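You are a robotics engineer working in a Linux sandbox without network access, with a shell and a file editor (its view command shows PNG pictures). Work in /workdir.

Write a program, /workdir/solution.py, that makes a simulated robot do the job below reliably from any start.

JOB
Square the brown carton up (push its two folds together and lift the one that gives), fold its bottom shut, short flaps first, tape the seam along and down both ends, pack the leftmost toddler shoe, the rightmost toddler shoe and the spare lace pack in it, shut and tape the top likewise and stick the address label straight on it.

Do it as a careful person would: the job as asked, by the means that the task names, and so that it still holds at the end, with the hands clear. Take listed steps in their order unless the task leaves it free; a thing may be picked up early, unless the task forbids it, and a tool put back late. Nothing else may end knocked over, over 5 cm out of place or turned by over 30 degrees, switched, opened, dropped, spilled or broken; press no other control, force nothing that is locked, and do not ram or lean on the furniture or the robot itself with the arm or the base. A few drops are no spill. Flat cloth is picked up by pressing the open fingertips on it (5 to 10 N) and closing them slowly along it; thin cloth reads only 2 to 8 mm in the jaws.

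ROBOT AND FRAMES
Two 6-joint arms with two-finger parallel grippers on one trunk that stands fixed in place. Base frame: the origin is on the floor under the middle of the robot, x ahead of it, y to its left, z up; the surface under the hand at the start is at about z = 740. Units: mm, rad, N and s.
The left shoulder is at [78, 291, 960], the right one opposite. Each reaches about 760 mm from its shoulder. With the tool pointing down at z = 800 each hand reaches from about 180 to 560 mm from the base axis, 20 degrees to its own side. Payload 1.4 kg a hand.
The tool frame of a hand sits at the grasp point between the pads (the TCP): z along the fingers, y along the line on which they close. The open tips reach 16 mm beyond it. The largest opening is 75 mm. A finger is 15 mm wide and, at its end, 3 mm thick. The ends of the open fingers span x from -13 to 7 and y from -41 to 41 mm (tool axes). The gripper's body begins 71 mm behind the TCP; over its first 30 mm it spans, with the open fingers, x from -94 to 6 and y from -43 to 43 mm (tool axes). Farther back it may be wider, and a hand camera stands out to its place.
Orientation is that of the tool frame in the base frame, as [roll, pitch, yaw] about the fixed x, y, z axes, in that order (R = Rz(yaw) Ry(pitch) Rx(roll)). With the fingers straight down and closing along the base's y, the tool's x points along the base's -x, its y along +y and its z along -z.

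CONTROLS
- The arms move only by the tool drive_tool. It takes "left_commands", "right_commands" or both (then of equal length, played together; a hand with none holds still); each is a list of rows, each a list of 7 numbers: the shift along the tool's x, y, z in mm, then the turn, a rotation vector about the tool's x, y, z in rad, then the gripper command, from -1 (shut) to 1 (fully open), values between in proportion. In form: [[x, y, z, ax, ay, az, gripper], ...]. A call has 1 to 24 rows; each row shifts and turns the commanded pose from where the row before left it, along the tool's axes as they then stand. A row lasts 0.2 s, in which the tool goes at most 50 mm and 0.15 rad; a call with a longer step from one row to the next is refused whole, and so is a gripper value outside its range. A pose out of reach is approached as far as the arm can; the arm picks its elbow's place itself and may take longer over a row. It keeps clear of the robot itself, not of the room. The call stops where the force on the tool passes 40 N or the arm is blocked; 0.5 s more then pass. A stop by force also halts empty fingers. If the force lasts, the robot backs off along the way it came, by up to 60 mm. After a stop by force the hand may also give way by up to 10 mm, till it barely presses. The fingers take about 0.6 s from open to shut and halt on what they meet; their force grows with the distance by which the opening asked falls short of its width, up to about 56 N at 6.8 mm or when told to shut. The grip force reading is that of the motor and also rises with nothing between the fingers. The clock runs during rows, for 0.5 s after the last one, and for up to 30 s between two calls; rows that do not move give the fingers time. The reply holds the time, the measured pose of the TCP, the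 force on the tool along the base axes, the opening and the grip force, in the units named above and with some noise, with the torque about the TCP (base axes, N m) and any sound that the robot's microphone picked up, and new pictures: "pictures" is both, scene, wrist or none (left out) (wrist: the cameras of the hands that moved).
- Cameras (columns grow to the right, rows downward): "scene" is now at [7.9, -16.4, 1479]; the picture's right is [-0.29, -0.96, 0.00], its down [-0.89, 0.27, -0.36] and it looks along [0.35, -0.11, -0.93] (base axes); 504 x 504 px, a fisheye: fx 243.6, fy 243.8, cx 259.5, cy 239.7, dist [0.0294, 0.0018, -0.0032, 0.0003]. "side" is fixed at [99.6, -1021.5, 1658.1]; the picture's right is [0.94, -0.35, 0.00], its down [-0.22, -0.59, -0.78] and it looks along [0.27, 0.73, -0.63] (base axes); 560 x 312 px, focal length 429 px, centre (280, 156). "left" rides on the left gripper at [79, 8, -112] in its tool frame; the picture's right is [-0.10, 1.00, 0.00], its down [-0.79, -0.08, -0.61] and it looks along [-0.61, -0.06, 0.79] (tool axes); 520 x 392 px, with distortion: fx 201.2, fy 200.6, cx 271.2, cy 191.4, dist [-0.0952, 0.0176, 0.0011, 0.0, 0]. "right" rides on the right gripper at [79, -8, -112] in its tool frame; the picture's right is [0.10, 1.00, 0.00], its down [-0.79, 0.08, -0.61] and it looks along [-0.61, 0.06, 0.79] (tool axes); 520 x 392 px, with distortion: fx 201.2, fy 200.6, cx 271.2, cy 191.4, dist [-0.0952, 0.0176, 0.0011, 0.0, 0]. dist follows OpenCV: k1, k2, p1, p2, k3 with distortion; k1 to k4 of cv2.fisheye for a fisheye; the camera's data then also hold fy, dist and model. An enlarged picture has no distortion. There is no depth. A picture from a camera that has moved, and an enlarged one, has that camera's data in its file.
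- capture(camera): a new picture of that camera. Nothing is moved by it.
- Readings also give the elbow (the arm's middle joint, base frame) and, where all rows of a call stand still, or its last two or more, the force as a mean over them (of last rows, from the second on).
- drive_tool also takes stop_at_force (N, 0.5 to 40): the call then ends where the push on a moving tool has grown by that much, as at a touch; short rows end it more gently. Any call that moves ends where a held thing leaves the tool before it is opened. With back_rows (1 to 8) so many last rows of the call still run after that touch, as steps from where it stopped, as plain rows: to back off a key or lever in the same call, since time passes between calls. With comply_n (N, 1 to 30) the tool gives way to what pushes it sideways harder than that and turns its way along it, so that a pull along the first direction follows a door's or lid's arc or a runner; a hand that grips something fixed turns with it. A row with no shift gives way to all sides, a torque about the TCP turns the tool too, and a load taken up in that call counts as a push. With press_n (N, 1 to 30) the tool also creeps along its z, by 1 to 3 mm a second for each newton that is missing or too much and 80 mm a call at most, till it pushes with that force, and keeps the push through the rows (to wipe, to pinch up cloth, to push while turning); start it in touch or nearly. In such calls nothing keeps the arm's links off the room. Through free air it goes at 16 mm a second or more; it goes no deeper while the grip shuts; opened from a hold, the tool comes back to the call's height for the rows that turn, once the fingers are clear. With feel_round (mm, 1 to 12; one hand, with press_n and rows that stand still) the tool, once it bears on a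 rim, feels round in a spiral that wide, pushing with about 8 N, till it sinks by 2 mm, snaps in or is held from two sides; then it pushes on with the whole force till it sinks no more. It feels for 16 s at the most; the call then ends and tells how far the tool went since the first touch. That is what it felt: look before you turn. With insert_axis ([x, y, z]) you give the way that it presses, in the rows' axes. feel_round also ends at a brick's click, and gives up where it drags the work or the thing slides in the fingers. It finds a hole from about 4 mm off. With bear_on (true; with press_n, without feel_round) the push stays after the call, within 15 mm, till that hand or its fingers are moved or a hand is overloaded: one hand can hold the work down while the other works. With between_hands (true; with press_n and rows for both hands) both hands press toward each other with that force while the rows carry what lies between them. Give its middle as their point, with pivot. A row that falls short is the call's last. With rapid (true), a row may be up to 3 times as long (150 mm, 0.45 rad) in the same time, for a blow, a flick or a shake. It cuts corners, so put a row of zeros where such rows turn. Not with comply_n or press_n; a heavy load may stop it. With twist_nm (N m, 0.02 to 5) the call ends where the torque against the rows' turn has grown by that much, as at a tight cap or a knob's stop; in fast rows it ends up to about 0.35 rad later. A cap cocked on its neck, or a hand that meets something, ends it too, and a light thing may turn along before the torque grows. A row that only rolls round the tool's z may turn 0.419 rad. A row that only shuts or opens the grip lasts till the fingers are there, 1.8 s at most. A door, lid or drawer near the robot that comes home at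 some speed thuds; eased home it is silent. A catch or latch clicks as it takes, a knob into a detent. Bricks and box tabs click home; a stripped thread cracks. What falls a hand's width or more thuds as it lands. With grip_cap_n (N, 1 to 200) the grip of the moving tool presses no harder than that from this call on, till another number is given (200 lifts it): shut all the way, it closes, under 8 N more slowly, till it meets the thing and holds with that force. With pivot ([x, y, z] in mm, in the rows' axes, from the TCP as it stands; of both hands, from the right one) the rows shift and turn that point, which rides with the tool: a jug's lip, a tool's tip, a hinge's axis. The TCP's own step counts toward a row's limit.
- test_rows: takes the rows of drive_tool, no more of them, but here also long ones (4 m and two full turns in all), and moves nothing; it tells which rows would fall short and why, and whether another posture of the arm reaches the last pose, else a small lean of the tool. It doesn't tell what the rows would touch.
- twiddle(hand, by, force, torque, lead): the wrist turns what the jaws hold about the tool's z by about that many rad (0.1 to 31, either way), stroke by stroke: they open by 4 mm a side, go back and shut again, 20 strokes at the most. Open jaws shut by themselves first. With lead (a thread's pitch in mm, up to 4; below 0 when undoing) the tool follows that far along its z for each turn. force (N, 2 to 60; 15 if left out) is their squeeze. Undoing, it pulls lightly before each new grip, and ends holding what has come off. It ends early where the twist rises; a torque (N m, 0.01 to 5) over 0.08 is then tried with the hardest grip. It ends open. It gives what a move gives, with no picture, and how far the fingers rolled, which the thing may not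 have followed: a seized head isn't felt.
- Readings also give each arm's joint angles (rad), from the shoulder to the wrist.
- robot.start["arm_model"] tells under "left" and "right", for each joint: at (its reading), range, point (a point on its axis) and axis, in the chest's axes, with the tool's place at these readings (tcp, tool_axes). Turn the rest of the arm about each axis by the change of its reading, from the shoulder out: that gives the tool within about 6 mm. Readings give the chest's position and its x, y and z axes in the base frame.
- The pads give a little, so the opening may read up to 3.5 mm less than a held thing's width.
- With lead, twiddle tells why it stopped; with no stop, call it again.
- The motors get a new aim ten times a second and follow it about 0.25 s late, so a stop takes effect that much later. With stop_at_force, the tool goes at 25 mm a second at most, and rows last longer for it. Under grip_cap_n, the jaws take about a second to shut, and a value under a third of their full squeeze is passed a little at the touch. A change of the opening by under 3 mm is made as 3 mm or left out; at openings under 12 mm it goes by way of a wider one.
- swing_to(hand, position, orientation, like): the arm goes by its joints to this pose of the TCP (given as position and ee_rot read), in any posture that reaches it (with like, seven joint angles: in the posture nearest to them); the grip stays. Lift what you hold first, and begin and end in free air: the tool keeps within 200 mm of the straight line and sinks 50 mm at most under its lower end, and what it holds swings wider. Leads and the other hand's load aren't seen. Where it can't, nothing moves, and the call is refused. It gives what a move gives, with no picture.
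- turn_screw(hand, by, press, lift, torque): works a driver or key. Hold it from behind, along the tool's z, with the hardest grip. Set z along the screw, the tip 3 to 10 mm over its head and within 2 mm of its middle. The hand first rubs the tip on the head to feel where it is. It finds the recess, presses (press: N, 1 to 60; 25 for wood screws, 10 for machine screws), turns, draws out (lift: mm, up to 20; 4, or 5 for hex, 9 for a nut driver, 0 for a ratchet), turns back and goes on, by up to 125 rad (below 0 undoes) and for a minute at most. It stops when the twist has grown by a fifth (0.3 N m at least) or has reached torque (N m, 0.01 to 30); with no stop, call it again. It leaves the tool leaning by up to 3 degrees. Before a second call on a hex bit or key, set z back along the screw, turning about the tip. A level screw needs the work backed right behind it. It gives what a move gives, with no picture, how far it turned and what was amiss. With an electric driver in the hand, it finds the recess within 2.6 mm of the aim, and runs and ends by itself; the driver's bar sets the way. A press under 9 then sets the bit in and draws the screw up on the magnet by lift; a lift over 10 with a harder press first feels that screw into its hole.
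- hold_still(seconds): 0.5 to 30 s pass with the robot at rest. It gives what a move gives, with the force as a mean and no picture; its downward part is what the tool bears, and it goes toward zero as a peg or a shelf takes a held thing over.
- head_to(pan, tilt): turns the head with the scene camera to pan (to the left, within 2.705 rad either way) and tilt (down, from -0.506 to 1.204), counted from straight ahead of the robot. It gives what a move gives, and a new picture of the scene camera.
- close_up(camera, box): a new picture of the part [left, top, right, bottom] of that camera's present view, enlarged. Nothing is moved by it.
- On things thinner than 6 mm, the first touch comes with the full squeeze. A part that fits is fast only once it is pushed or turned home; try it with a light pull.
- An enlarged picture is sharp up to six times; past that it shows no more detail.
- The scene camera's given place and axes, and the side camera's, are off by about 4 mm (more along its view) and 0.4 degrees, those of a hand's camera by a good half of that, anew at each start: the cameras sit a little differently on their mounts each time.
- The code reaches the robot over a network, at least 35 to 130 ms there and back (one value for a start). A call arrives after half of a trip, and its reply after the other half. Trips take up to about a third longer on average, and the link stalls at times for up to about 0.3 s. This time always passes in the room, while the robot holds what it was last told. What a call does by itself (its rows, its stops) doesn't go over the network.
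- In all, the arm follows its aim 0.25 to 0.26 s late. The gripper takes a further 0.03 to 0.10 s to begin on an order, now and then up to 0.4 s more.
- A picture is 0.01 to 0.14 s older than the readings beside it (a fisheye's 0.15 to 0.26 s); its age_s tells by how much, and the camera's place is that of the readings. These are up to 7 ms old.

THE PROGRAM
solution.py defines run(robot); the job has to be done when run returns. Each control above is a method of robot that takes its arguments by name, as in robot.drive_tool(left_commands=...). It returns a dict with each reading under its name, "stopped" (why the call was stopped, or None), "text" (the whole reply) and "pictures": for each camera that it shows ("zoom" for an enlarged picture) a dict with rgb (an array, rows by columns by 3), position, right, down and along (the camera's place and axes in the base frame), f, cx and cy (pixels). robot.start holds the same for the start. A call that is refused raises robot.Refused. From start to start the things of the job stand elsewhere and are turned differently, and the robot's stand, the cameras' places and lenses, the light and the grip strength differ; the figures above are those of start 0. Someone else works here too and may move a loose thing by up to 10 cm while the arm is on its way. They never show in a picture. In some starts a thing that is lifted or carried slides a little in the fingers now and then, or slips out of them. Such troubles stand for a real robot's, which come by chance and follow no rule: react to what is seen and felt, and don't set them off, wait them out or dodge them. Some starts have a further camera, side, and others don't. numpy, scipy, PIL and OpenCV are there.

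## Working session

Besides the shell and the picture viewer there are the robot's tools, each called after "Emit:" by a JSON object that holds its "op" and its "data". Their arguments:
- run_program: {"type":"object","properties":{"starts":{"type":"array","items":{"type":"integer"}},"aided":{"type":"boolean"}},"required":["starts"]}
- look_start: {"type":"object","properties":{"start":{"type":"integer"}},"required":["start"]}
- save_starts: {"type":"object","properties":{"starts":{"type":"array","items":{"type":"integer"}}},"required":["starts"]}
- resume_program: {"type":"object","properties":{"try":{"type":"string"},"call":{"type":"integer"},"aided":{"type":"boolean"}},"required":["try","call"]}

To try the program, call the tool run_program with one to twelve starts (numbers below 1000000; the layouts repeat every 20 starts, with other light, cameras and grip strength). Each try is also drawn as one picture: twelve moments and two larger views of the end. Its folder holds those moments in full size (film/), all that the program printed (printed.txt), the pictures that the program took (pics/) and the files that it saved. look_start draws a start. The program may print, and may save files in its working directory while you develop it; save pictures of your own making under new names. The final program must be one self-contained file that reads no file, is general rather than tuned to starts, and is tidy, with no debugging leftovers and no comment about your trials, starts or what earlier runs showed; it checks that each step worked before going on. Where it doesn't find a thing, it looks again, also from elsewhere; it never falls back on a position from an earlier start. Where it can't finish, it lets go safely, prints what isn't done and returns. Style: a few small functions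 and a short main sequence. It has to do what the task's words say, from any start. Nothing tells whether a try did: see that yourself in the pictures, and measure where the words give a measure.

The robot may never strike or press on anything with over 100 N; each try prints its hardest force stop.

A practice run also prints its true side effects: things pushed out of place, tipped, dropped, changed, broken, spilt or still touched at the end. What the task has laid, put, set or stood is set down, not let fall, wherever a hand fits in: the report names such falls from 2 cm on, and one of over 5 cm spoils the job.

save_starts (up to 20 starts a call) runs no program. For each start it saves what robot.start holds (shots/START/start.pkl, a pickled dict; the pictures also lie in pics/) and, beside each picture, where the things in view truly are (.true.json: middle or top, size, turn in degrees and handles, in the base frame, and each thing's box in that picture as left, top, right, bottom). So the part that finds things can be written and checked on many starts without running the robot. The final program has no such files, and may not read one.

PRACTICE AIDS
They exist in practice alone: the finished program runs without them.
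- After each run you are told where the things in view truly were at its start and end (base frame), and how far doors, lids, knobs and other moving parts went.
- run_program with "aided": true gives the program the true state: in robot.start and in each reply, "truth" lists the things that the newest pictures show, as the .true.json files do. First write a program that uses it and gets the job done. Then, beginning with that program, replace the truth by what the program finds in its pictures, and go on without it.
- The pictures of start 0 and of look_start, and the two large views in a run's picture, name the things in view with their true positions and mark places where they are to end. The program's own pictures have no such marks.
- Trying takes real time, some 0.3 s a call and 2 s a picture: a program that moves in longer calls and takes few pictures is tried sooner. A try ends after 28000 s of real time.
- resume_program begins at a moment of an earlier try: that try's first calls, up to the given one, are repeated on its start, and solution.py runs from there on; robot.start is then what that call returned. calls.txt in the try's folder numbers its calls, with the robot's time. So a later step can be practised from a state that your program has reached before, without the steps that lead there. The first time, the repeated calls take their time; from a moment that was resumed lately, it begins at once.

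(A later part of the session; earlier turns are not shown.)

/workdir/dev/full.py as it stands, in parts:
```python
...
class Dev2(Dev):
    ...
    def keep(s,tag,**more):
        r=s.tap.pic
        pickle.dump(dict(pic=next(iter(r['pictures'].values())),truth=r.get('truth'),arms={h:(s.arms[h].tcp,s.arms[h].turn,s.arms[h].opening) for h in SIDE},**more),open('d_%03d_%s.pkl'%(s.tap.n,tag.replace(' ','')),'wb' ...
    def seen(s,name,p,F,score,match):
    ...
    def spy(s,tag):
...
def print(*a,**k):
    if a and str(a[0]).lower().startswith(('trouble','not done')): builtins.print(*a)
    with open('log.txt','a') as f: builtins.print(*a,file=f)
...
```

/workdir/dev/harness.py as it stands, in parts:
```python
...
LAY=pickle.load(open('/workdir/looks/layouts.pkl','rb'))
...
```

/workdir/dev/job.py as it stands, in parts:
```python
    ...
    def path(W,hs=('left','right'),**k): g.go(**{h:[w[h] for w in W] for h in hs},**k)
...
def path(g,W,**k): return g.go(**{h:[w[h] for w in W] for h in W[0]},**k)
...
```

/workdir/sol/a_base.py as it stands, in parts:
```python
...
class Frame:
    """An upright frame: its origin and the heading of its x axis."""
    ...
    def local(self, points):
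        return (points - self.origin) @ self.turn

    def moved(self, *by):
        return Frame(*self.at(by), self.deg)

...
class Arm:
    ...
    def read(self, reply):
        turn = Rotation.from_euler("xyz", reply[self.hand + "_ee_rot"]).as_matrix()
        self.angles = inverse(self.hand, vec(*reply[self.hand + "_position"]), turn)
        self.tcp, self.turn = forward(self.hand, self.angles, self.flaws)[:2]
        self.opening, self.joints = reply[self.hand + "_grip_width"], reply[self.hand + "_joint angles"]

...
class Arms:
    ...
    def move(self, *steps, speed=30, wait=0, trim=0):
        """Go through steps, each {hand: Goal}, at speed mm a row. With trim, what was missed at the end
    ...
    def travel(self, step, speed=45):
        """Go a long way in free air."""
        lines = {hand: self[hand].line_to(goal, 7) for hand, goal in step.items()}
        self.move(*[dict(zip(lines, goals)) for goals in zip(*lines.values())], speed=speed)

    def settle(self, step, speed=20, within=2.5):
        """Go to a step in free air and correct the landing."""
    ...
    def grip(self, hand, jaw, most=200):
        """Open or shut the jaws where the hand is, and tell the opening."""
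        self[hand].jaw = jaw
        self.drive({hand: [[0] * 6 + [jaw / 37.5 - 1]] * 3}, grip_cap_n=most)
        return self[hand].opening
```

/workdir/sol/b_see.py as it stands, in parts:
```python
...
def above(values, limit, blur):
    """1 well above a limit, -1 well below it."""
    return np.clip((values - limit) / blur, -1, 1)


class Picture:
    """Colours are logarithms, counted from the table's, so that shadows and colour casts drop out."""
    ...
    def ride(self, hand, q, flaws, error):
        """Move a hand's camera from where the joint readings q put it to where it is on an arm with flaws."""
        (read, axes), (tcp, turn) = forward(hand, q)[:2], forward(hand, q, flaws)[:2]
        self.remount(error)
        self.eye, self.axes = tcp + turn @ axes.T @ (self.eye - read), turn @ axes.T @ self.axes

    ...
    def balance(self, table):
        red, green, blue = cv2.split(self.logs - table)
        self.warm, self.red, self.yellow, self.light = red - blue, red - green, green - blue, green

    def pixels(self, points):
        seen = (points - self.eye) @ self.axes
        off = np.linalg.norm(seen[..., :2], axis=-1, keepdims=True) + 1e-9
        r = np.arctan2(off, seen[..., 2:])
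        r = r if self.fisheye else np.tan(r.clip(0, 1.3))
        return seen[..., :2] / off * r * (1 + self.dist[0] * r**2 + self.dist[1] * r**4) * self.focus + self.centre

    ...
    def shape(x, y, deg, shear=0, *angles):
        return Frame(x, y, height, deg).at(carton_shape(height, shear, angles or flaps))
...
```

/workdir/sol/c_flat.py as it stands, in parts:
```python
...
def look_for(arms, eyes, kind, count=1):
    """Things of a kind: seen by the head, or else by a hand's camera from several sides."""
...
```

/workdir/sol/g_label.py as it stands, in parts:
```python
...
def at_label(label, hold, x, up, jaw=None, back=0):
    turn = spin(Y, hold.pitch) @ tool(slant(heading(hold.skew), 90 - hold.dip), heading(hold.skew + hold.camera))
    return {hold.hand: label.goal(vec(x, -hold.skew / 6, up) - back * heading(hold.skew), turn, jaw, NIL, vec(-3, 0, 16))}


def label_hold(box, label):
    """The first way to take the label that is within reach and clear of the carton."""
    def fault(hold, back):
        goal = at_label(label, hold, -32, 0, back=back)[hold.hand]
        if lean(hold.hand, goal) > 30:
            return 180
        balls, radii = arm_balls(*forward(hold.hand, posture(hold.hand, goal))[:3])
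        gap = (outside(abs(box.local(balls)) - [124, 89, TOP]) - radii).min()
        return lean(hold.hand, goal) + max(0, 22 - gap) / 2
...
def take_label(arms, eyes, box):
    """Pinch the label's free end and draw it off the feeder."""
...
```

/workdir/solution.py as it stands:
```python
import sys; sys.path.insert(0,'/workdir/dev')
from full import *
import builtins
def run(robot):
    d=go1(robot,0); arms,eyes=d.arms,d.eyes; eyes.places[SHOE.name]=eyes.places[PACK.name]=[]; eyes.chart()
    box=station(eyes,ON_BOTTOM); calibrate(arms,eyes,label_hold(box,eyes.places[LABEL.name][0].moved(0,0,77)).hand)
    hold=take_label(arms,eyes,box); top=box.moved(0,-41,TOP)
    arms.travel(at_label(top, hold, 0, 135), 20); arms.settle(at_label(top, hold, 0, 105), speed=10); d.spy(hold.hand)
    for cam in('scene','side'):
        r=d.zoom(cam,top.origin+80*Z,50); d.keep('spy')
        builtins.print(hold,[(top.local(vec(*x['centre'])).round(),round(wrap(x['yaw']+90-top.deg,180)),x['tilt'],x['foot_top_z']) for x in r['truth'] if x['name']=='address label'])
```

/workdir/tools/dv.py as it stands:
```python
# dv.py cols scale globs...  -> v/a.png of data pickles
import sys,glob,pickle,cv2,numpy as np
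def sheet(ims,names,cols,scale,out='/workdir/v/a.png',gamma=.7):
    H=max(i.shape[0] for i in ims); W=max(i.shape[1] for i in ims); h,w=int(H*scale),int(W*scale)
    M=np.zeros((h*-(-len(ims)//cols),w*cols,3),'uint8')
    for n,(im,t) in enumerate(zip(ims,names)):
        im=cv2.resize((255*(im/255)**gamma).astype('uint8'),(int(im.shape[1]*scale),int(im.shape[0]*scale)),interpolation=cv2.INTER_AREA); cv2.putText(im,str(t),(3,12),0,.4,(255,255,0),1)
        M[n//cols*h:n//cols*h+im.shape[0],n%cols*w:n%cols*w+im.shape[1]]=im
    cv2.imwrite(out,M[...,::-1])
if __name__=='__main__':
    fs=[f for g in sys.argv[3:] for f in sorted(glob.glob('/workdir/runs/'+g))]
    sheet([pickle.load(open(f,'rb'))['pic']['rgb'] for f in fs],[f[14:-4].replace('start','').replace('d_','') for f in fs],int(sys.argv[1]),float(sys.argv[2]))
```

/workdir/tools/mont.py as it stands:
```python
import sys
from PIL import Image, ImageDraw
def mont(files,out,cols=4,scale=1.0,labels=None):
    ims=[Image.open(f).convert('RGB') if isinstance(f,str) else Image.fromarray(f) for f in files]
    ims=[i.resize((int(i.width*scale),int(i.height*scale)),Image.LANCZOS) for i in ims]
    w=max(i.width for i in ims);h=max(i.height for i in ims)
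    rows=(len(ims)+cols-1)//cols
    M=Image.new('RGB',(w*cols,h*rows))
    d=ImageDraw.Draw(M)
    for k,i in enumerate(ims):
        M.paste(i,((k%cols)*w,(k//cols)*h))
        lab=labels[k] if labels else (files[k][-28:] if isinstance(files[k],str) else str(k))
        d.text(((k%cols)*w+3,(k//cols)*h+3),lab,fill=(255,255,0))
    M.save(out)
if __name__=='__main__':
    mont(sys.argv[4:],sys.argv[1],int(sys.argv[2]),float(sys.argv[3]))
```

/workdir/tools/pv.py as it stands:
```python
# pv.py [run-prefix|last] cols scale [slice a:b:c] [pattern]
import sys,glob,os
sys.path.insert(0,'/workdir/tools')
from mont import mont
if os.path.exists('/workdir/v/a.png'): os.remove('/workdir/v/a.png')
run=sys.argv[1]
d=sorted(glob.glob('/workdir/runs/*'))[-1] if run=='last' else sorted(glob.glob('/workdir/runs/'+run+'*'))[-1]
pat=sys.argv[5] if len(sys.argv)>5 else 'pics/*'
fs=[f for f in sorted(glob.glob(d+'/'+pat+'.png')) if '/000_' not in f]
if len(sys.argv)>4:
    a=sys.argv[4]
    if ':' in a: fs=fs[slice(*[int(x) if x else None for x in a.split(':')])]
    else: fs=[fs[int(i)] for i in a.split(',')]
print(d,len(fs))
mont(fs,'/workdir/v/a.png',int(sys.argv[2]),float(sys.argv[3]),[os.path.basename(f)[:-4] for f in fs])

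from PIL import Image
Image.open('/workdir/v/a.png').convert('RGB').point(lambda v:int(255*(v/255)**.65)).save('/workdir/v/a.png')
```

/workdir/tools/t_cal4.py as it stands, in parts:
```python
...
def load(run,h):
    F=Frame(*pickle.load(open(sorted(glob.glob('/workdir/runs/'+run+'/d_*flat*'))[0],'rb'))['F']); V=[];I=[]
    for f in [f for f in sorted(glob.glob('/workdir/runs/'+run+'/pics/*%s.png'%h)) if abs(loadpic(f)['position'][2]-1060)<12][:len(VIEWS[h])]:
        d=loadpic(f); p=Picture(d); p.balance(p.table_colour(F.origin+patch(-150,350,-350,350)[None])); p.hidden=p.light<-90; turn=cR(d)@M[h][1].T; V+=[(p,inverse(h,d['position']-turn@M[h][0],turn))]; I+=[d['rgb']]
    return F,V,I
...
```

View /workdir/v/a.png

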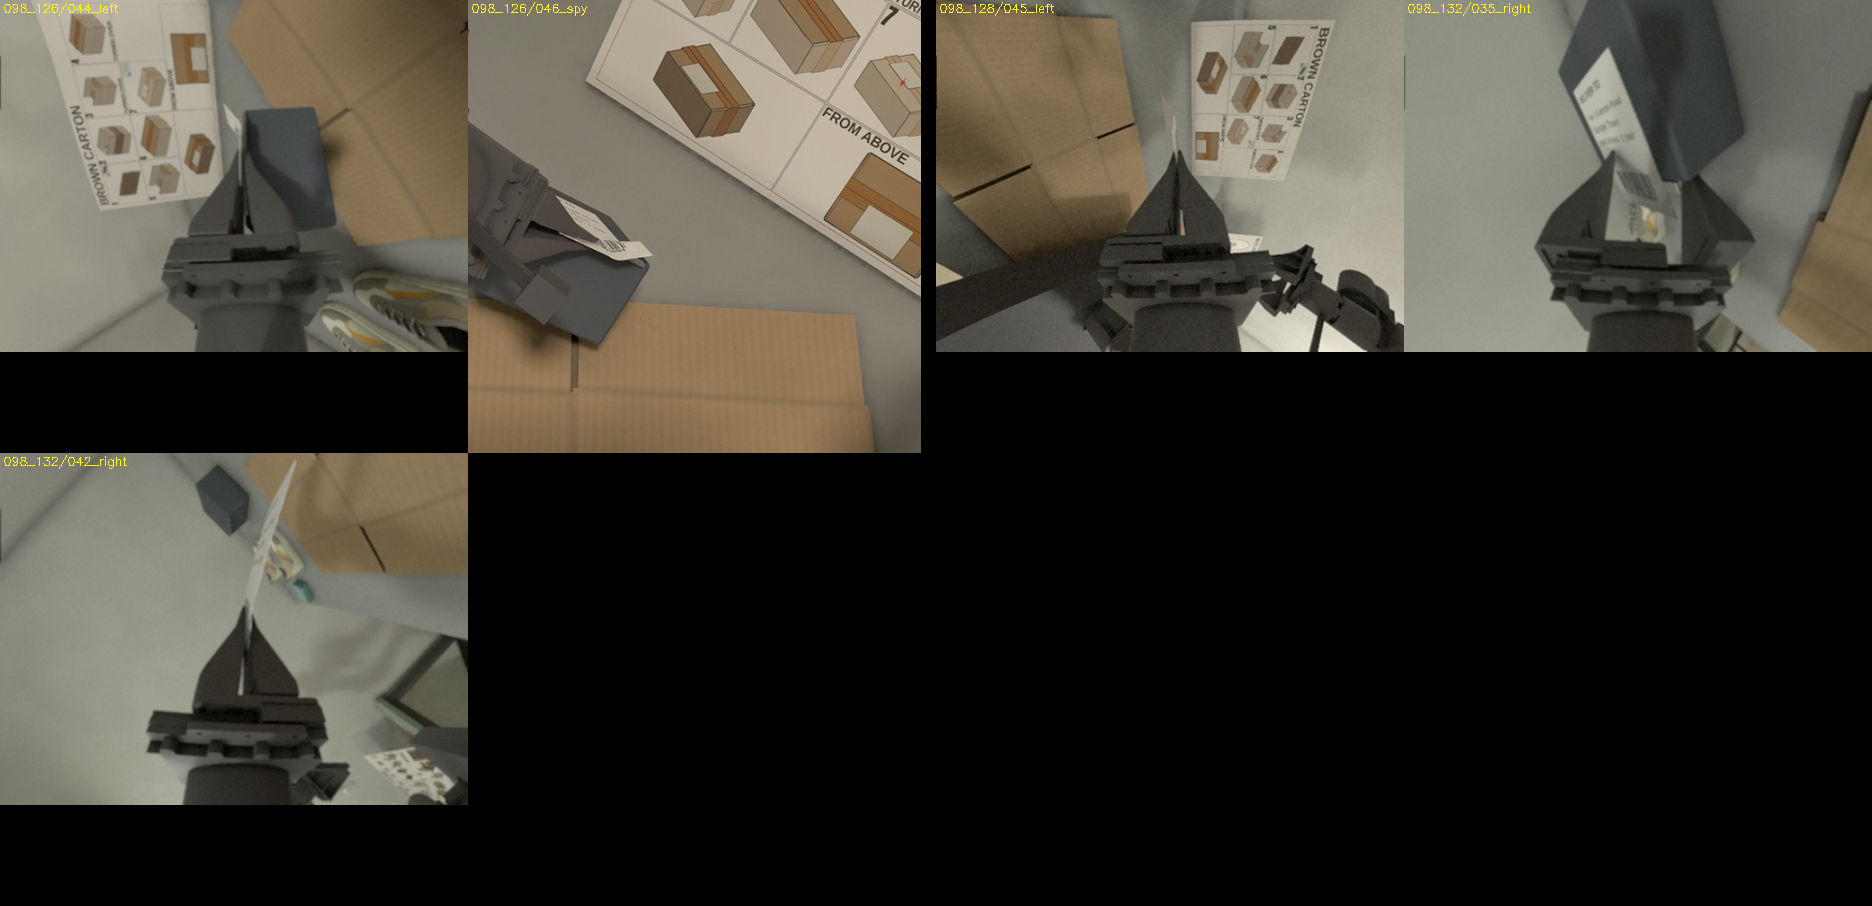

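```bash
cd /workdir; ls runs/098_start126; python3 - <<'E'
import sys; sys.path.insert(0,'/workdir/dev')
from full import *
for r in(126,128,129,132):
  for f in sorted(glob.glob('runs/098_start%d/d_*.pkl'%r))[-5:-2]:
    d=pickle.load(open(f,'rb')); l=LAY[r%20]['label'][0]; L=Frame(*l[:2],815,l[2]+90); a=d['arms']['left' if r<129 else 'right']
    print(f[5:],d.get('F') and np.round(d['F']),L.local(a[0]+a[1]@vec(-3,0,16)).round(),[(t['centre'],t['yaw'],t['tilt']) for t in d['truth'] if 'label' in t['name']])
E
python3 tools/dv.py 4 0.9 '098_start126/d_03*label.pkl' '098_start126/d_03*left.pkl' '098_start128/d_03*left.pkl' '098_start129/d_03*right.pkl'
```

```text
calls.txt
ck_0look_round.pkl
d_004_shoe.pkl
d_005_lacepack.pkl
d_006_label.pkl
d_007_tapegun.pkl
d_009_tapegun.pkl
d_010_tapegun.pkl
d_013_flatcarton.pkl
d_029_flatcarton.pkl
d_030_label.pkl
d_036_left.pkl
d_044_left.pkl
d_046_spy.pkl
d_048_spy.pkl
film
film.png
log.txt
pics
printed.txt
solution.py
098_start126/d_030_label.pkl [ 611. -146.  740.   -6.] [-424.  404.  211.] [([614.0, -145.0, 815.0], -96.0, 0)]
098_start126/d_036_left.pkl None [-34.   2.  -5.] [([614.0, -145.0, 815.0], -96.0, 0), ([640.0, -147.0, 777.0], -96.0, 0)]
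098_start126/d_044_left.pkl None [-209.  -97.   82.] [([430.0, -215.0, 870.0], -110.0, 46), ([439.0, -196.0, 826.0], -114.0, 46)]
098_start128/d_030_label.pkl [ 646. -245.  740.  -57.] [-678.  -73.  212.] [([647.0, -244.0, 815.0], -149.0, 0)]
098_start128/d_038_left.pkl None [-30.  -5.   2.] [([647.0, -244.0, 815.0], -149.0, 0), ([660.0, -266.0, 777.0], -149.0, 0)]
098_start128/d_045_left.pkl None [-138. -257.  137.] [([367.0, -273.0, 922.0], -146.0, 50), ([661.0, -267.0, 777.0], -149.0, 0)]
098_start129/d_028_label.pkl [ 711. -231.  740.  -90.] [ 285. -549.  212.] [([711.0, -232.0, 815.0], -180.0, 0)]
098_start129/d_034_right.pkl None [-33.  -9.  -7.] [([711.0, -232.0, 815.0], -180.0, 0), ([711.0, -258.0, 777.0], -180.0, 0)]
098_start129/d_041_right.pkl None [  10. -341.  137.] [([383.0, -255.0, 924.0], -145.0, 58), ([711.0, -258.0, 777.0], -180.0, 0)]
098_start132/d_028_label.pkl [ 769. -130.  740.  -46.] [-152. -702.  212.] [([765.0, -127.0, 815.0], -135.0, 0)]
098_start132/d_035_right.pkl None [-34.  -1.   5.] [([765.0, -127.0, 815.0], -136.0, 0), ([783.0, -145.0, 777.0], -136.0, 0)]
098_start132/d_042_right.pkl None [-203. -326.  137.] [([392.0, -232.0, 921.0], -144.0, 58)]
```

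View /workdir/v/a.png

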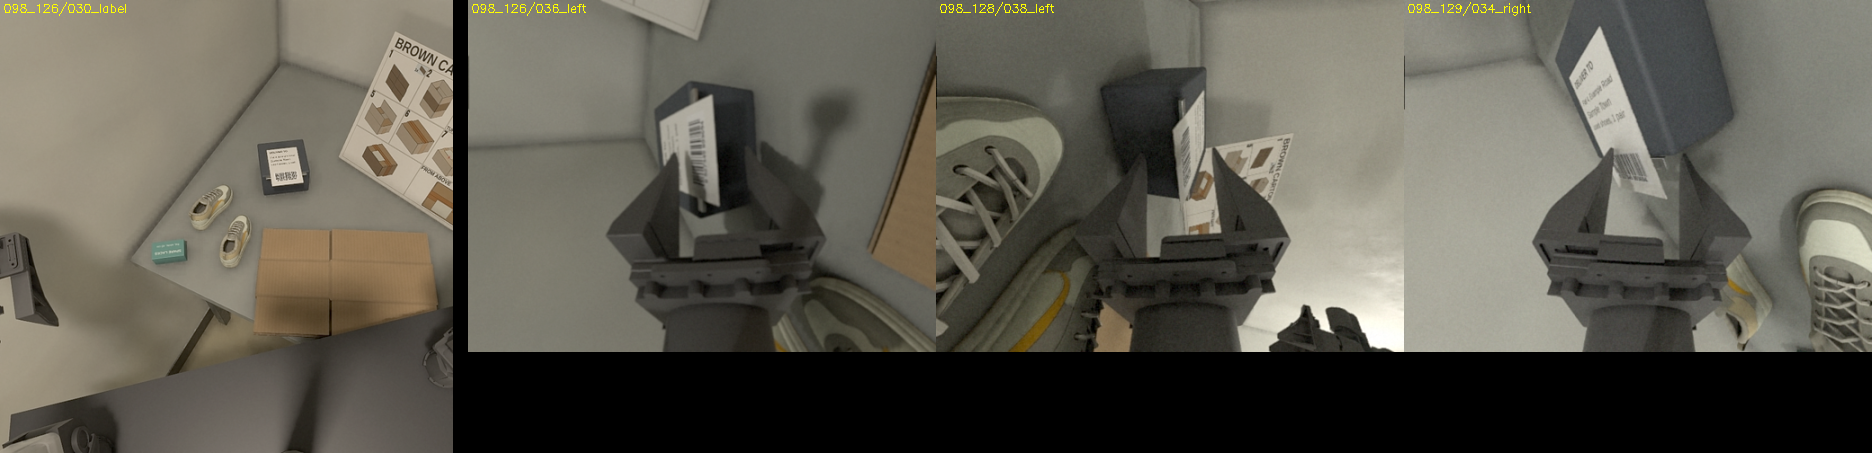

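```bash
cd /workdir; tail -20 runs/098_start126/calls.txt | cut -c1-150; ls runs/098_start126/film; python3 tools/pv.py 098_start126 3 1.0 'film/*1[0-2]*' 'film/*end*'
```

```text
29 37.0 s close_up
30 37.1 s close_up
31 42.3 s drive_tool
32 44.3 s drive_tool
33 45.1 s drive_tool
34 47.3 s drive_tool
35 48.3 s drive_tool
36 48.4 s capture
37 50.0 s drive_tool
38 55.4 s drive_tool
39 56.4 s drive_tool
40 59.8 s drive_tool
41 61.2 s drive_tool
42 62.8 s drive_tool
43 63.6 s drive_tool
44 63.7 s capture
45 63.8 s capture
46 63.8 s close_up
47 63.9 s capture
48 64.0 s close_up
00_0s.png
01_1s.png
02_2s.png
03_15s.png
04_21s.png
05_26s.png
06_33s.png
07_42s.png
08_48s.png
09_61s.png
10_64s.png
11_64s.pngTraceback (most recent call last):
  File "/workdir/tools/pv.py", line 13, in <module>
    else: fs=[fs[int(i)] for i in a.split(',')]
                 ~~~^^^
ValueError: invalid literal for int() with base 10: 'film/*1[0-2]*'
```

View /workdir/v/a.png

```text
The path /workdir/v/a.png does not exist. Please provide a valid path.
```

```bash
cd /workdir; python3 - <<'E'
from PIL import Image
I=[Image.open('runs/098_start126/film/'+f) for f in('08_48s.png','09_61s.png','11_64s.png')]+[Image.open('runs/098_start126/pics/'+f) for f in sorted(__import__('os').listdir('runs/098_start126/pics')) if f.endswith('png')][-1:]
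print([i.size for i in I]); W=sum(i.size[0] for i in I); H=max(i.size[1] for i in I); o=Image.new('RGB',(W,H)); x=0
for i in I: o.paste(i,(x,0)); x+=i.size[0]
o.thumbnail((1900,900)); o.save('v/a.png')
E
```

```text
[(640, 400), (640, 400), (640, 400), (560, 312)]
```

View /workdir/v/a.png

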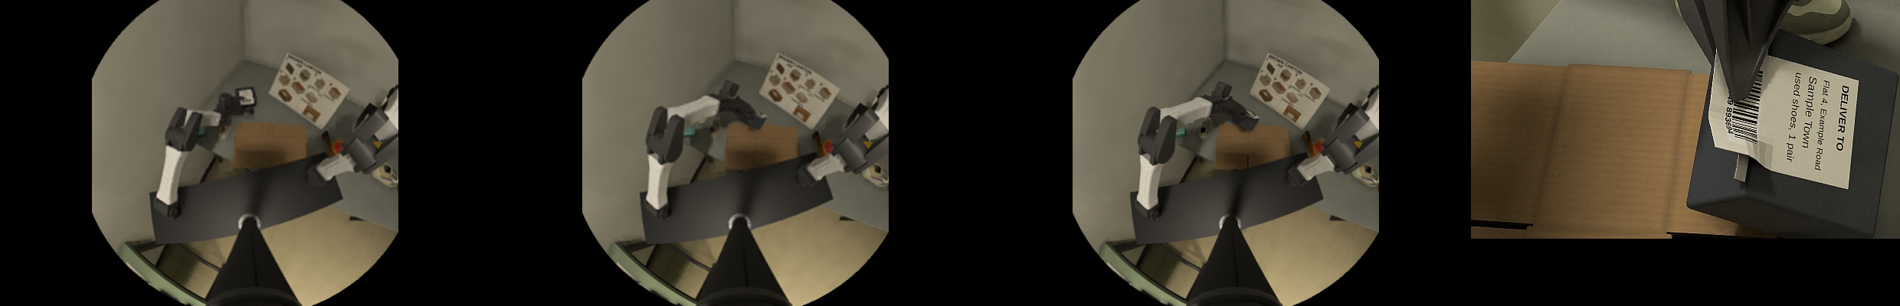

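```bash
cd /workdir; python3 - <<'E'
import pickle,glob
for f in glob.glob('runs/098*/d_04[1-5]*t.pkl')+glob.glob('runs/096*/d_600*.pkl')+glob.glob('runs/097_start108/d_609*.pkl'): print(f,[round(a[2],1) for a in pickle.load(open(f,'rb'))['arms'].values()])
E
tools/e <<'E'
fn(G,'take_label','''def take_label(arms, eyes, box):
    """Pinch the label's free end and draw it off the feeder."""
    label = look_for(arms, eyes, LABEL).moved(0, 0, 75)
    hold = label_hold(box, label)
    print("  ", hold)
    x, low = PINCH - 5 * abs(sin(hold.skew)), -10 * sin(hold.dip + hold.pitch)
    arms.travel(at_label(label, hold, x, 130, 0, 50))
    for up, back in ((70, 45), (40, 45)):
        arms.settle(at_label(label, hold, x, up, back=back))
        spy(hold.hand)
    arms.settle(at_label(label, hold, x, 0, 54, 40))
    arms.settle(at_label(label, hold, x, low), speed=8)
    spy(hold.hand)
    print("   opening", arms.grip(hold.hand, 0))
    arms.move(*[at_label(label, hold, x - out, up) for out, up in ((10, 6), (30, 25), (70, 65), (90, 140))], speed=8)
    return hold._replace(dip=0, pitch=38 + abs(hold.skew) / 6)
''')
sub(G,'''for skew in (50, 60, 40)]
''','''for skew in (50, 60, 40)]
PINCH = -41       # between the label's end and the feeder's lip
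''')
sub(G,'at_label(label, hold, -32, 0, back=back)','at_label(label, hold, PINCH, 0, back=back)')
sub(G,'fault(hold, 52)','fault(hold, 42)')
E
python3 - <<'E'
s=open('/workdir/dev/full.py').read()
s=s.replace("for h in SIDE},**more),open('d_","for h in SIDE},ride={h:(s.arms[h].angles,s.arms[h].flaws,s.eyes.errors[h],s.eyes.tables[h]) for h in SIDE},**more),open('d_")
open('/workdir/dev/full.py','w').write(s)
E
sed -i "s/for cam in('scene','side')/for cam in('side',)/" solution.py
```

```text
runs/098_start129/d_041_right.pkl [74.9, 0.4]
runs/098_start132/d_042_right.pkl [75.1, 0.3]
runs/098_start128/d_045_left.pkl [0.3, 74.9]
runs/098_start126/d_044_left.pkl [2.7, 75.0]
runs/096_start23/d_600_left.pkl [0.4, 54.7]
runs/097_start108/d_609_right.pkl [0.0, 0.2]
lint done
```

Emit:
{"op": "run_program", "data": {"starts": [126,132,121,120], "aided": true}}

```text
start 126: the program ran to its end; ended at 63 s after 49 calls; force stops 0; side effects: parcel label is still touched; picture: runs/099_start126/film.png
truly, at the start (base frame, mm): brown carton middle [331.0, -134.0, 742.0], turned -107.0 degrees; toddler shoe middle [585.0, 53.0, 771.0], turned -135.0 degrees; brown carton inside top [288.0, -121.0, 828.0], turned -107.0 degrees; toddler shoe middle [472.0, 11.0, 771.0], turned -118.0 degrees; spare lace pack middle [477.0, 171.0, 754.0], turned 84.0 degrees; address label middle [614.0, -145.0, 815.0], turned -96.0 degrees; brown carton left wall middle [341.0, -100.0, 749.0], turned to 2.0 degrees (shut 90.0, open 0.0); brown carton front bottom flap middle [241.0, -107.0, 742.0], turned to 0.0 degrees (shut 90.0, open 0.0); brown carton left bottom flap middle [255.0, -74.0, 749.0], turned to 0.0 degrees (shut 90.0, open 0.0); brown carton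 back wall middle [282.0, -297.0, 752.0], turned to 178.0 degrees (shut 90.0, open 0.0); brown carton back bottom flap middle [192.0, -270.0, 752.0], turned to 0.0 degrees (shut 90.0, open 0.0); brown carton left top flap middle [427.0, -126.0, 749.0], turned to 0.0 degrees (shut 90.0, open 0.0); brown carton front top flap middle [421.0, -161.0, 742.0], turned to 0.0 degrees (shut 90.0, open 0.0); brown carton back top flap middle [372.0, -324.0, 752.0], turned to 0.0 degrees (shut 90.0, open 0.0); label feeder middle [640.0, -147.0, 777.0], turned -96.0 degrees
truly, at the end (base frame, mm): toddler shoe middle [585.0, 53.0, 771.0], turned -135.0 degrees; brown carton inside top [288.0, -121.0, 828.0], turned -107.0 degrees; toddler shoe middle [471.0, 12.0, 771.0], turned -118.0 degrees; spare lace pack middle [477.0, 171.0, 754.0], turned 84.0 degrees; address label middle [377.0, -271.0, 917.0], turned -143.0 degrees; brown carton back top flap middle [372.0, -324.0, 752.0], turned to 0.0 degrees (shut 90.0, open 0.0); brown carton back wall middle [282.0, -297.0, 752.0], turned to 178.0 degrees (shut 90.0, open 0.0); brown carton front top flap middle [421.0, -161.0, 742.0], turned to 0.0 degrees (shut 90.0, open 0.0); brown carton left top flap middle [427.0, -126.0, 749.0], turned to 0.0 degrees (shut 90.0, open 0.0); brown carton right wall middle [272.0, -330.0, 745.0], turned to 2.0 degrees (shut 90.0, open 0.0); brown carton left wall middle [341.0, -100.0, 749.0], turned to 2.0 degrees (shut 90.0, open 0.0); brown carton back bottom flap middle [192.0, -270.0, 752.0], turned to 0.0 degrees (shut 90.0, open 0.0); brown carton front bottom flap middle [241.0, -107.0, 742.0], turned to 0.0 degrees (shut 90.0, open 0.0); red tape gun middle [155.0, -615.0,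 769.0], turned 50.0 degrees; brown carton left bottom flap middle [255.0, -74.0, 749.0], turned to 0.0 degrees (shut 90.0, open 0.0); label feeder middle [640.0, -147.0, 777.0], turned -95.0 degrees
truly, parts that move: brown carton left wall turns from 90 (shut) to 0 (open) degrees: 2 at the start, 2 to 2 on the way, 2 at the end; brown carton front bottom flap turns from 90 (shut) to 0 (open) degrees: 0 at the start, 0 to 0 on the way, 0 at the end; brown carton left bottom flap turns from 90 (shut) to 0 (open) degrees: 0 at the start, 0 to 0 on the way, 0 at the end; brown carton back wall turns from 90 (shut) to 0 (open) degrees: 178 at the start, 178 to 178 on the way, 178 at the end; brown carton back bottom flap turns from 90 (shut) to 0 (open) degrees: 0 at the start, 0 to 0 on the way, 0 at the end; brown carton left top flap turns from 90 (shut) to 0 (open) degrees: 0 at the start, 0 to 0 on the way, 0 at the end; brown carton front top flap turns from 90 (shut) to 0 (open) degrees: 0 at the start, 0 to 0 on the way, 0 at the end; brown carton back top flap turns from 90 (shut) to 0 (open) degrees: 0 at the start, 0 to 0 on the way, 0 at the end
Hold(hand='left', skew=-30, camera=-90, dip=0, pitch=43.0) [(array([22., 10., 68.]), 2, 54, [873.0, 962.0])]

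start 132: the program ran to its end; ended at 77 s after 51 calls; force stops 0; side effects: parcel label is still touched; picture: runs/099_start132/film.png
truly, at the start (base frame, mm): toddler shoe middle [754.0, 61.0, 771.0], turned -154.0 degrees; brown carton inside top [477.0, -117.0, 828.0], turned -149.0 degrees; toddler shoe middle [647.0, -16.0, 771.0], turned -147.0 degrees; spare lace pack middle [623.0, 146.0, 754.0], turned -81.0 degrees; address label middle [765.0, -127.0, 815.0], turned -135.0 degrees; brown carton back bottom flap middle [306.0, -163.0, 752.0], turned to 0.0 degrees (shut 90.0, open 0.0); brown carton right bottom flap middle [278.0, -184.0, 745.0], turned to -0.0 degrees (shut 90.0, open 0.0); brown carton back wall middle [354.0, -243.0, 752.0], turned to 178.0 degrees (shut 90.0, open 0.0); brown carton back top flap middle [403.0, -324.0, 752.0], turned to 0.0 degrees (shut 90.0, open 0.0); brown carton front bottom flap middle [451.0, -75.0, 742.0], turned to 0.0 degrees (shut 90.0, open 0.0); brown carton left bottom flap middle [483.0, -60.0, 749.0], turned to 0.0 degrees (shut 90.0, open 0.0); brown carton left wall middle [530.0, -137.0, 749.0], turned to 2.0 degrees (shut 90.0, open 0.0); red tape gun middle [231.0, -458.0, 769.0], turned 11.0 degrees; brown carton front top flap middle [548.0, -236.0, 742.0], turned to 0.0 degrees (shut 90.0, open 0.0); brown carton left top flap middle [576.0, -214.0, 749.0], turned to 0.0 degrees (shut 90.0, open 0.0)
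truly, at the end (base frame, mm): toddler shoe middle [754.0, 61.0, 771.0], turned -154.0 degrees; brown carton inside top [195.0, -244.0, 828.0], turned -121.0 degrees; toddler shoe middle [609.0, 5.0, 771.0], turned 168.0 degrees; spare lace pack middle [623.0, 146.0, 754.0], turned -81.0 degrees; address label middle [414.0, -216.0, 922.0], turned -127.0 degrees; label feeder middle [300.0, -174.0, 785.0], turned -126.0 degrees; brown carton left top flap middle [328.0, -283.0, 748.0], turned to 0.1 degrees (shut 90.0, open 0.0); brown carton front top flap middle [314.0, -315.0, 742.0], turned to 0.1 degrees (shut 90.0, open 0.0); brown carton left wall middle [251.0, -237.0, 748.0], turned to 2.1 degrees (shut 90.0, open 0.0); brown carton left bottom flap middle [174.0, -191.0, 749.0], turned to -0.2 degrees (shut 90.0, open 0.0); brown carton front bottom flap middle [153.0, -219.0, 742.0], turned to 0.3 degrees (shut 90.0, open 0.0); brown carton back top flap middle [226.0, -461.0, 752.0], turned to 0.1 degrees (shut 90.0, open 0.0); brown carton back wall middle [146.0, -413.0, 752.0], turned to 178.0 degrees (shut 90.0, open 0.0); carton leaflet middle [622.0, -501.0, 873.0], turned -150.0 degrees; brown carton back bottom flap middle [65.0, -364.0, 752.0], turned to 0.1 degrees (shut 90.0, open 0.0); brown carton right bottom flap middle [50.0, -396.0, 745.0], turned to 0.0 degrees (shut 90.0, open 0.0)
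truly, parts that move: brown carton back bottom flap turns from 90 (shut) to 0 (open) degrees: 0 at the start, 0 to 0.1 on the way, 0.1 at the end; brown carton right bottom flap turns from 90 (shut) to 0 (open) degrees: -0 at the start, -0 to -0 on the way, 0 at the end; brown carton back wall turns from 90 (shut) to 0 (open) degrees: 178 at the start, 178 to 178 on the way, 178 at the end; brown carton back top flap turns from 90 (shut) to 0 (open) degrees: 0 at the start, 0 to 0.1 on the way, 0.1 at the end; brown carton front bottom flap turns from 90 (shut) to 0 (open) degrees: 0 at the start, 0 to 0.3 on the way, 0.3 at the end; brown carton left bottom flap turns from 90 (shut) to 0 (open) degrees: 0 at the start, -0.2 to 0 on the way, -0.2 at the end; brown carton left wall turns from 90 (shut) to 0 (open) degrees: 2 at the start, 2 to 2.1 on the way, 2.1 at the end; brown carton front top flap turns from 90 (shut) to 0 (open) degrees: 0 at the start, 0 to 0.1 on the way, 0.1 at the end
Hold(hand='right', skew=60, camera=-90, dip=0, pitch=48.0) [(array([16.,  5., 73.]), 11, 58, [869.0, 976.0])]

start 121: the program ran to its end; ended at 66 s after 48 calls; force stops 0; side effects: parcel label is still touched; picture: runs/099_start121/film.png
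truly, at the start (base frame, mm): toddler shoe middle [593.0, 121.0, 771.0], turned -120.0 degrees; brown carton inside top [451.0, -115.0, 828.0], turned -148.0 degrees; toddler shoe middle [548.0, 36.0, 771.0], turned -142.0 degrees; spare lace pack middle [519.0, 246.0, 754.0], turned -28.0 degrees; address label middle [738.0, 28.0, 815.0], turned -142.0 degrees; brown carton back bottom flap middle [281.0, -163.0, 752.0], turned to 0.0 degrees (shut 90.0, open 0.0); brown carton right bottom flap middle [253.0, -185.0, 745.0], turned to -0.0 degrees (shut 90.0, open 0.0); brown carton back wall middle [331.0, -243.0, 752.0], turned to 178.0 degrees (shut 90.0, open 0.0); brown carton front bottom flap middle [425.0, -73.0, 742.0], turned to 0.0 degrees (shut 90.0, open 0.0); brown carton left bottom flap middle [457.0, -58.0, 749.0], turned to 0.0 degrees (shut 90.0, open 0.0); brown carton left wall middle [505.0, -134.0, 749.0], turned to 2.0 degrees (shut 90.0, open 0.0); brown carton back top flap middle [381.0, -323.0, 752.0], turned to 0.0 degrees (shut 90.0, open 0.0); brown carton front top flap middle [525.0, -233.0, 742.0], turned to 0.0 degrees (shut 90.0, open 0.0); brown carton left top flap middle [552.0, -211.0, 749.0], turned to 0.0 degrees (shut 90.0, open 0.0)
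truly, at the end (base frame, mm): toddler shoe middle [593.0, 120.0, 771.0], turned -121.0 degrees; brown carton inside top [451.0, -115.0, 828.0], turned -148.0 degrees; toddler shoe middle [548.0, 36.0, 771.0], turned -142.0 degrees; spare lace pack middle [519.0, 246.0, 754.0], turned -28.0 degrees; address label middle [419.0, -223.0, 924.0], turned -137.0 degrees; brown carton back wall middle [331.0, -243.0, 752.0], turned to 178.0 degrees (shut 90.0, open 0.0); brown carton back bottom flap middle [281.0, -163.0, 752.0], turned to 0.0 degrees (shut 90.0, open 0.0); brown carton right wall middle [301.0, -262.0, 745.0], turned to 2.0 degrees (shut 90.0, open 0.0); brown carton back top flap middle [381.0, -323.0, 752.0], turned to 0.0 degrees (shut 90.0, open 0.0); brown carton left wall middle [505.0, -134.0, 749.0], turned to 2.0 degrees (shut 90.0, open 0.0); brown carton front bottom flap middle [425.0, -73.0, 742.0], turned to 0.0 degrees (shut 90.0, open 0.0); brown carton right top flap middle [349.0, -338.0, 745.0], turned to -0.0 degrees (shut 90.0, open 0.0); brown carton front top flap middle [525.0, -233.0, 742.0], turned to 0.0 degrees (shut 90.0, open 0.0); brown carton left bottom flap middle [457.0, -58.0, 749.0], turned to 0.0 degrees (shut 90.0, open 0.0); brown carton left top flap middle [552.0, -211.0, 749.0], turned to 0.0 degrees (shut 90.0, open 0.0); red tape gun middle [324.0, -558.0, 769.0], turned 39.0 degrees
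truly, parts that move: brown carton back bottom flap turns from 90 (shut) to 0 (open) degrees: 0 at the start, 0 to 0 on the way, 0 at the end; brown carton right bottom flap turns from 90 (shut) to 0 (open) degrees: -0 at the start, -0 to -0 on the way, -0 at the end; brown carton back wall turns from 90 (shut) to 0 (open) degrees: 178 at the start, 178 to 178 on the way, 178 at the end; brown carton front bottom flap turns from 90 (shut) to 0 (open) degrees: 0 at the start, 0 to 0 on the way, 0 at the end; brown carton left bottom flap turns from 90 (shut) to 0 (open) degrees: 0 at the start, 0 to 0 on the way, 0 at the end; brown carton left wall turns from 90 (shut) to 0 (open) degrees: 2 at the start, 2 to 2 on the way, 2 at the end; brown carton back top flap turns from 90 (shut) to 0 (open) degrees: 0 at the start, 0 to 0 on the way, 0 at the end; brown carton front top flap turns from 90 (shut) to 0 (open) degrees: 0 at the start, 0 to 0 on the way, 0 at the end
Hold(hand='left', skew=15, camera=-90, dip=0, pitch=40.5) [(array([25.,  4., 75.]), 1, 52, [880.0, 968.0])]

start 120: the program ran to its end; ended at 66 s after 50 calls; force stops 0; side effects: parcel label is still touched; picture: runs/099_start120/film.png
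truly, at the start (base frame, mm): toddler shoe middle [511.0, 138.0, 771.0], turned -123.0 degrees; brown carton inside top [297.0, -66.0, 828.0], turned -126.0 degrees; toddler shoe middle [458.0, 65.0, 771.0], turned -129.0 degrees; spare lace pack middle [656.0, 110.0, 754.0], turned -42.0 degrees; address label middle [611.0, 4.0, 815.0], turned -126.0 degrees; brown carton back wall middle [234.0, -230.0, 752.0], turned to 178.0 degrees (shut 90.0, open 0.0); brown carton left wall middle [354.0, -64.0, 749.0], turned to 2.0 degrees (shut 90.0, open 0.0); brown carton left bottom flap middle [281.0, -11.0, 749.0], turned to 0.0 degrees (shut 90.0, open 0.0); brown carton front top flap middle [410.0, -147.0, 742.0], turned to 0.0 degrees (shut 90.0, open 0.0); brown carton left top flap middle [427.0, -116.0, 749.0], turned to 0.0 degrees (shut 90.0, open 0.0); brown carton back top flap middle [311.0, -285.0, 752.0], turned to 0.0 degrees (shut 90.0, open 0.0); brown carton front bottom flap middle [257.0, -37.0, 742.0], turned to 0.0 degrees (shut 90.0, open 0.0); brown carton back bottom flap middle [158.0, -175.0, 752.0], turned to 0.0 degrees (shut 90.0, open 0.0); label feeder middle [633.0, -11.0, 777.0], turned -126.0 degrees
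truly, at the end (base frame, mm): toddler shoe middle [511.0, 138.0, 771.0], turned -123.0 degrees; brown carton inside top [297.0, -66.0, 828.0], turned -126.0 degrees; toddler shoe middle [458.0, 65.0, 771.0], turned -129.0 degrees; spare lace pack middle [656.0, 110.0, 754.0], turned -42.0 degrees; address label middle [408.0, -194.0, 920.0], turned -138.0 degrees; brown carton left top flap middle [427.0, -116.0, 749.0], turned to 0.0 degrees (shut 90.0, open 0.0); brown carton front top flap middle [410.0, -147.0, 742.0], turned to 0.0 degrees (shut 90.0, open 0.0); brown carton left wall middle [354.0, -64.0, 749.0], turned to 2.0 degrees (shut 90.0, open 0.0); brown carton back top flap middle [311.0, -285.0, 752.0], turned to 0.0 degrees (shut 90.0, open 0.0); brown carton back wall middle [234.0, -230.0, 752.0], turned to 178.0 degrees (shut 90.0, open 0.0); red tape gun middle [212.0, -561.0, 769.0], turned 54.0 degrees; brown carton left bottom flap middle [281.0, -11.0, 749.0], turned to 0.0 degrees (shut 90.0, open 0.0); brown carton front bottom flap middle [257.0, -37.0, 742.0], turned to 0.0 degrees (shut 90.0, open 0.0); brown carton right top flap middle [287.0, -311.0, 745.0], turned to -0.0 degrees (shut 90.0, open 0.0); brown carton back bottom flap middle [158.0, -175.0, 752.0], turned to 0.0 degrees (shut 90.0, open 0.0); label feeder middle [633.0, -11.0, 777.0], turned -126.0 degrees
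truly, parts that move: brown carton back wall turns from 90 (shut) to 0 (open) degrees: 178 at the start, 178 to 178 on the way, 178 at the end; brown carton left wall turns from 90 (shut) to 0 (open) degrees: 2 at the start, 2 to 2 on the way, 2 at the end; brown carton left bottom flap turns from 90 (shut) to 0 (open) degrees: 0 at the start, 0 to 0 on the way, 0 at the end; brown carton front top flap turns from 90 (shut) to 0 (open) degrees: 0 at the start, 0 to 0 on the way, 0 at the end; brown carton left top flap turns from 90 (shut) to 0 (open) degrees: 0 at the start, 0 to 0 on the way, 0 at the end; brown carton back top flap turns from 90 (shut) to 0 (open) degrees: 0 at the start, 0 to 0 on the way, 0 at the end; brown carton front bottom flap turns from 90 (shut) to 0 (open) degrees: 0 at the start, 0 to 0 on the way, 0 at the end; brown carton back bottom flap turns from 90 (shut) to 0 (open) degrees: 0 at the start, 0 to 0 on the way, 0 at the end
Hold(hand='left', skew=0, camera=90, dip=0, pitch=38.0) [(array([28.,  6., 71.]), 0, 50, [877.0, 962.0])]
```

```bash
cd /workdir; grep -H -A3 Hold runs/099*/log.txt | cut -c14-120; python3 - <<'E'
import sys; sys.path.insert(0,'/workdir/dev')
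from full import *
for r in(132,):
  for f in sorted(glob.glob('runs/099_start%d/d_*.pkl'%r))[-6:-1]:
    d=pickle.load(open(f,'rb')); l=LAY[r%20]['label'][0]; L=Frame(*l[:2],815,l[2]+90); a=d['arms']['left' if r<129 else 'right']
    print(f[5:],d.get('F') and np.round(d['F']),L.local(a[0]+a[1]@vec(-3,0,16)).round(),[(t['centre'],t['yaw'],t['tilt']) for t in d['truth'] if 'label' in t['name']])
E
python3 tools/dv.py 6 0.6 '099_start132/d_0[34]*right.pkl' '099_start12*/d_0[34]*left.pkl'
```

```text
t120/log.txt:   Hold(hand='left', skew=0, camera=90, dip=0, pitch=15)
t120/log.txt-   opening 0.3

t121/log.txt:   Hold(hand='left', skew=15, camera=-90, dip=0, pitch=15)
t121/log.txt-   opening 0.3

t126/log.txt:   Hold(hand='left', skew=-30, camera=-90, dip=0, pitch=34)
t126/log.txt-   opening 0.3

t132/log.txt:   Hold(hand='right', skew=60, camera=-90, dip=36, pitch=10)
t132/log.txt-   opening 14.3
099_start132/d_028_label.pkl [ 770. -128.  740.  -48.] [-152. -703.  213.] [([765.0, -127.0, 815.0], -135.0, 0)]
099_start132/d_032_right.pkl None [-67. -43.  70.] [([765.0, -127.0, 815.0], -135.0, 0), ([783.0, -145.0, 777.0], -135.0, 0)]
099_start132/d_035_right.pkl None [-67. -43.  39.] [([765.0, -127.0, 815.0], -135.0, 0), ([783.0, -145.0, 777.0], -135.0, 0)]
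099_start132/d_041_right.pkl None [-39.  -1.   2.] [([765.0, -127.0, 815.0], -136.0, 0), ([783.0, -145.0, 777.0], -136.0, 0)]
099_start132/d_049_right.pkl None [-202. -326.  138.] [([414.0, -216.0, 922.0], -127.0, 58), ([300.0, -174.0, 785.0], -126.0, 2)]
```

View /workdir/v/a.png

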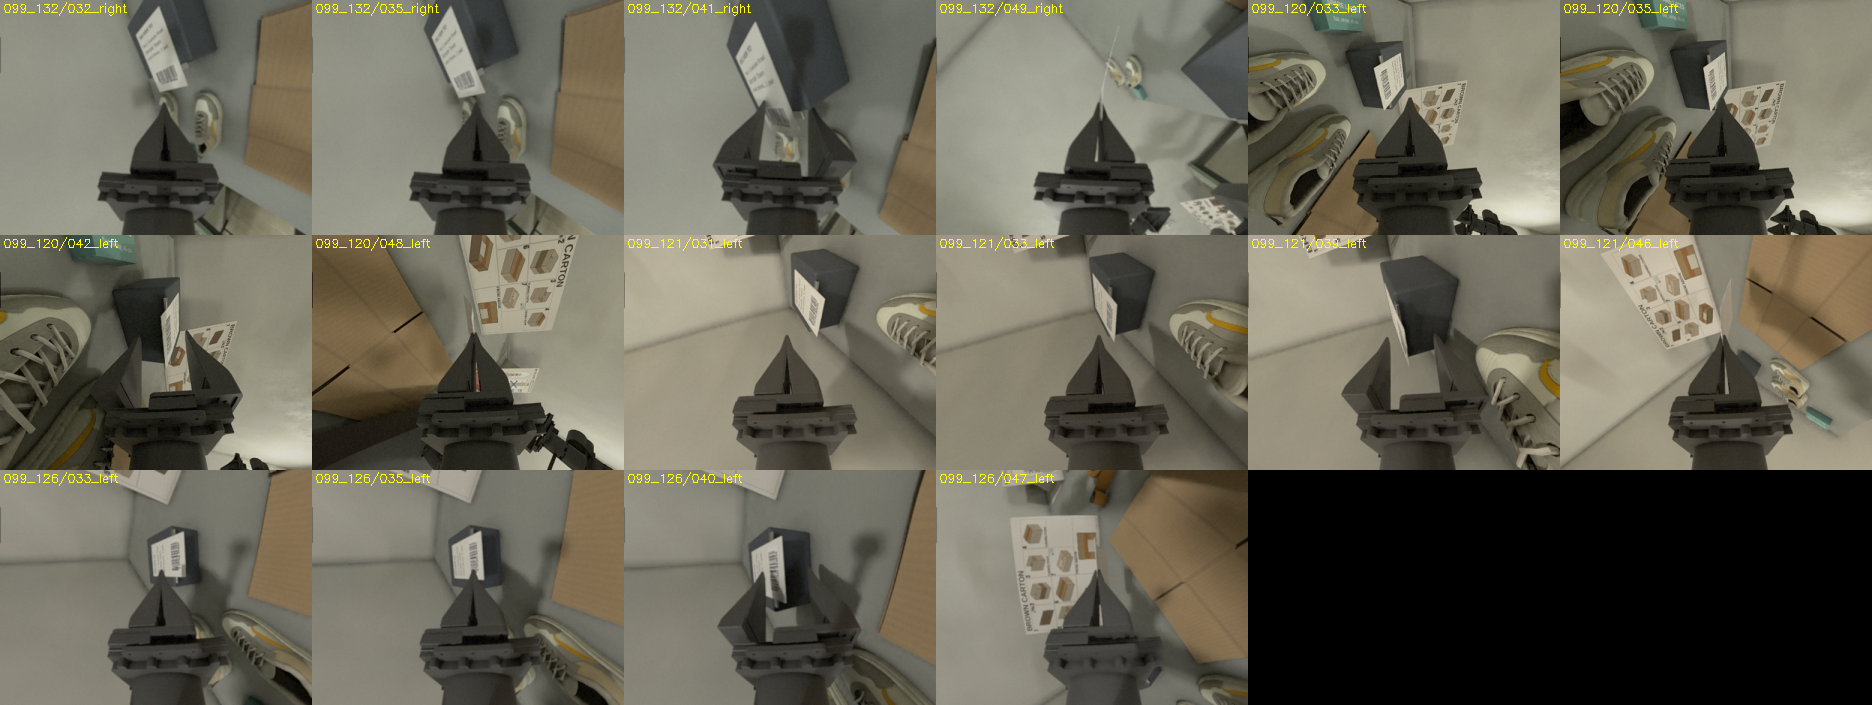

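```bash
cd /workdir; cat > /tmp/lf.py <<'E'
import sys; sys.path.insert(0,'/workdir/dev')
from full import *
from PIL import Image
def like_bright(p):
    blank=cv2.morphologyEx(p.light,cv2.MORPH_CLOSE,np.ones((7,7)))
    return above(blank-cv2.GaussianBlur(blank,(0,0),8),0,20)
O=[]
for r in(132,120,121,126):
  h='right' if r==132 else 'left'; F=pickle.load(open(sorted(glob.glob('runs/099_start%d/d_*label.pkl'%r))[-1],'rb'))['F']
  for f in sorted(glob.glob('runs/099_start%d/d_*%s.pkl'%(r,h)))[:2]:
    d=pickle.load(open(f,'rb')); l=LAY[r%20]['label'][0]; L=Frame(*l[:2],740,l[2]+90); p=Picture(d['pic']); q,fl,er,tb=d['ride'][h]; p.ride(h,q,fl,er); p.balance(np.median(tb,0))
    for dF in(0,vec(8,-8,5,3)):
        v,m=p.fit(like_bright,lambda *v:Frame(*v).at(LABEL.shape),vec(*F)+dF,vec(6,6,6,2),trust=15)
        print(f[14:24],L.local(v[:3]).round(),round(v[3]-L.deg,1),round(m,2),end=' | ')
    print()
    im=d['pic']['rgb'].copy(); P=p.pixels(Frame(*v).at(LABEL.shape[0]))[[0,2,6,4]]; c=P.mean(0).astype(int).clip(90,None); im=cv2.resize(im[c[1]-90:c[1]+90,c[0]-60:c[0]+60],None,fx=2,fy=2); cv2.polylines(im,[((P-c+[60,90])*2+.5).astype('int32')],1,(255,0,0)); O.append(im)
Image.fromarray(np.hstack(O)).save('v/a.png')
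E
python3 /tmp/lf.py
```

```text
132/d_032_ [ 0. -4. 17.] -0.9 0.74 | 132/d_032_ [ 0. -4. 17.] -0.1 0.74 | 
132/d_035_ [ 1. -5. 16.] -0.9 0.76 | 132/d_035_ [ 1. -5. 15.] -0.2 0.76 | 
120/d_033_ [-2. -8.  9.] -0.9 0.71 | 120/d_033_ [ 1. -9.  7.] -0.7 0.72 | 
120/d_035_ [-6. -8. 10.] -0.8 0.69 | 120/d_035_ [-1. -9.  8.] 0.1 0.67 | 
121/d_031_ [-3. -6. 10.] 0.6 0.77 | 121/d_031_ [-0. -5.  9.] 1.5 0.76 | 
121/d_033_ [-4. -5.  9.] 0.4 0.72 | 121/d_033_ [ 0. -3.  8.] 3.0 0.72 | 
126/d_033_ [-10.  -3.  11.] -0.0 0.73 | 126/d_033_ [-8. -4. 10.] -0.2 0.72 | 
126/d_035_ [-11.  -3.  11.] -0.4 0.73 | 126/d_035_ [-10.  -3.  11.] 0.5 0.73 | 
```

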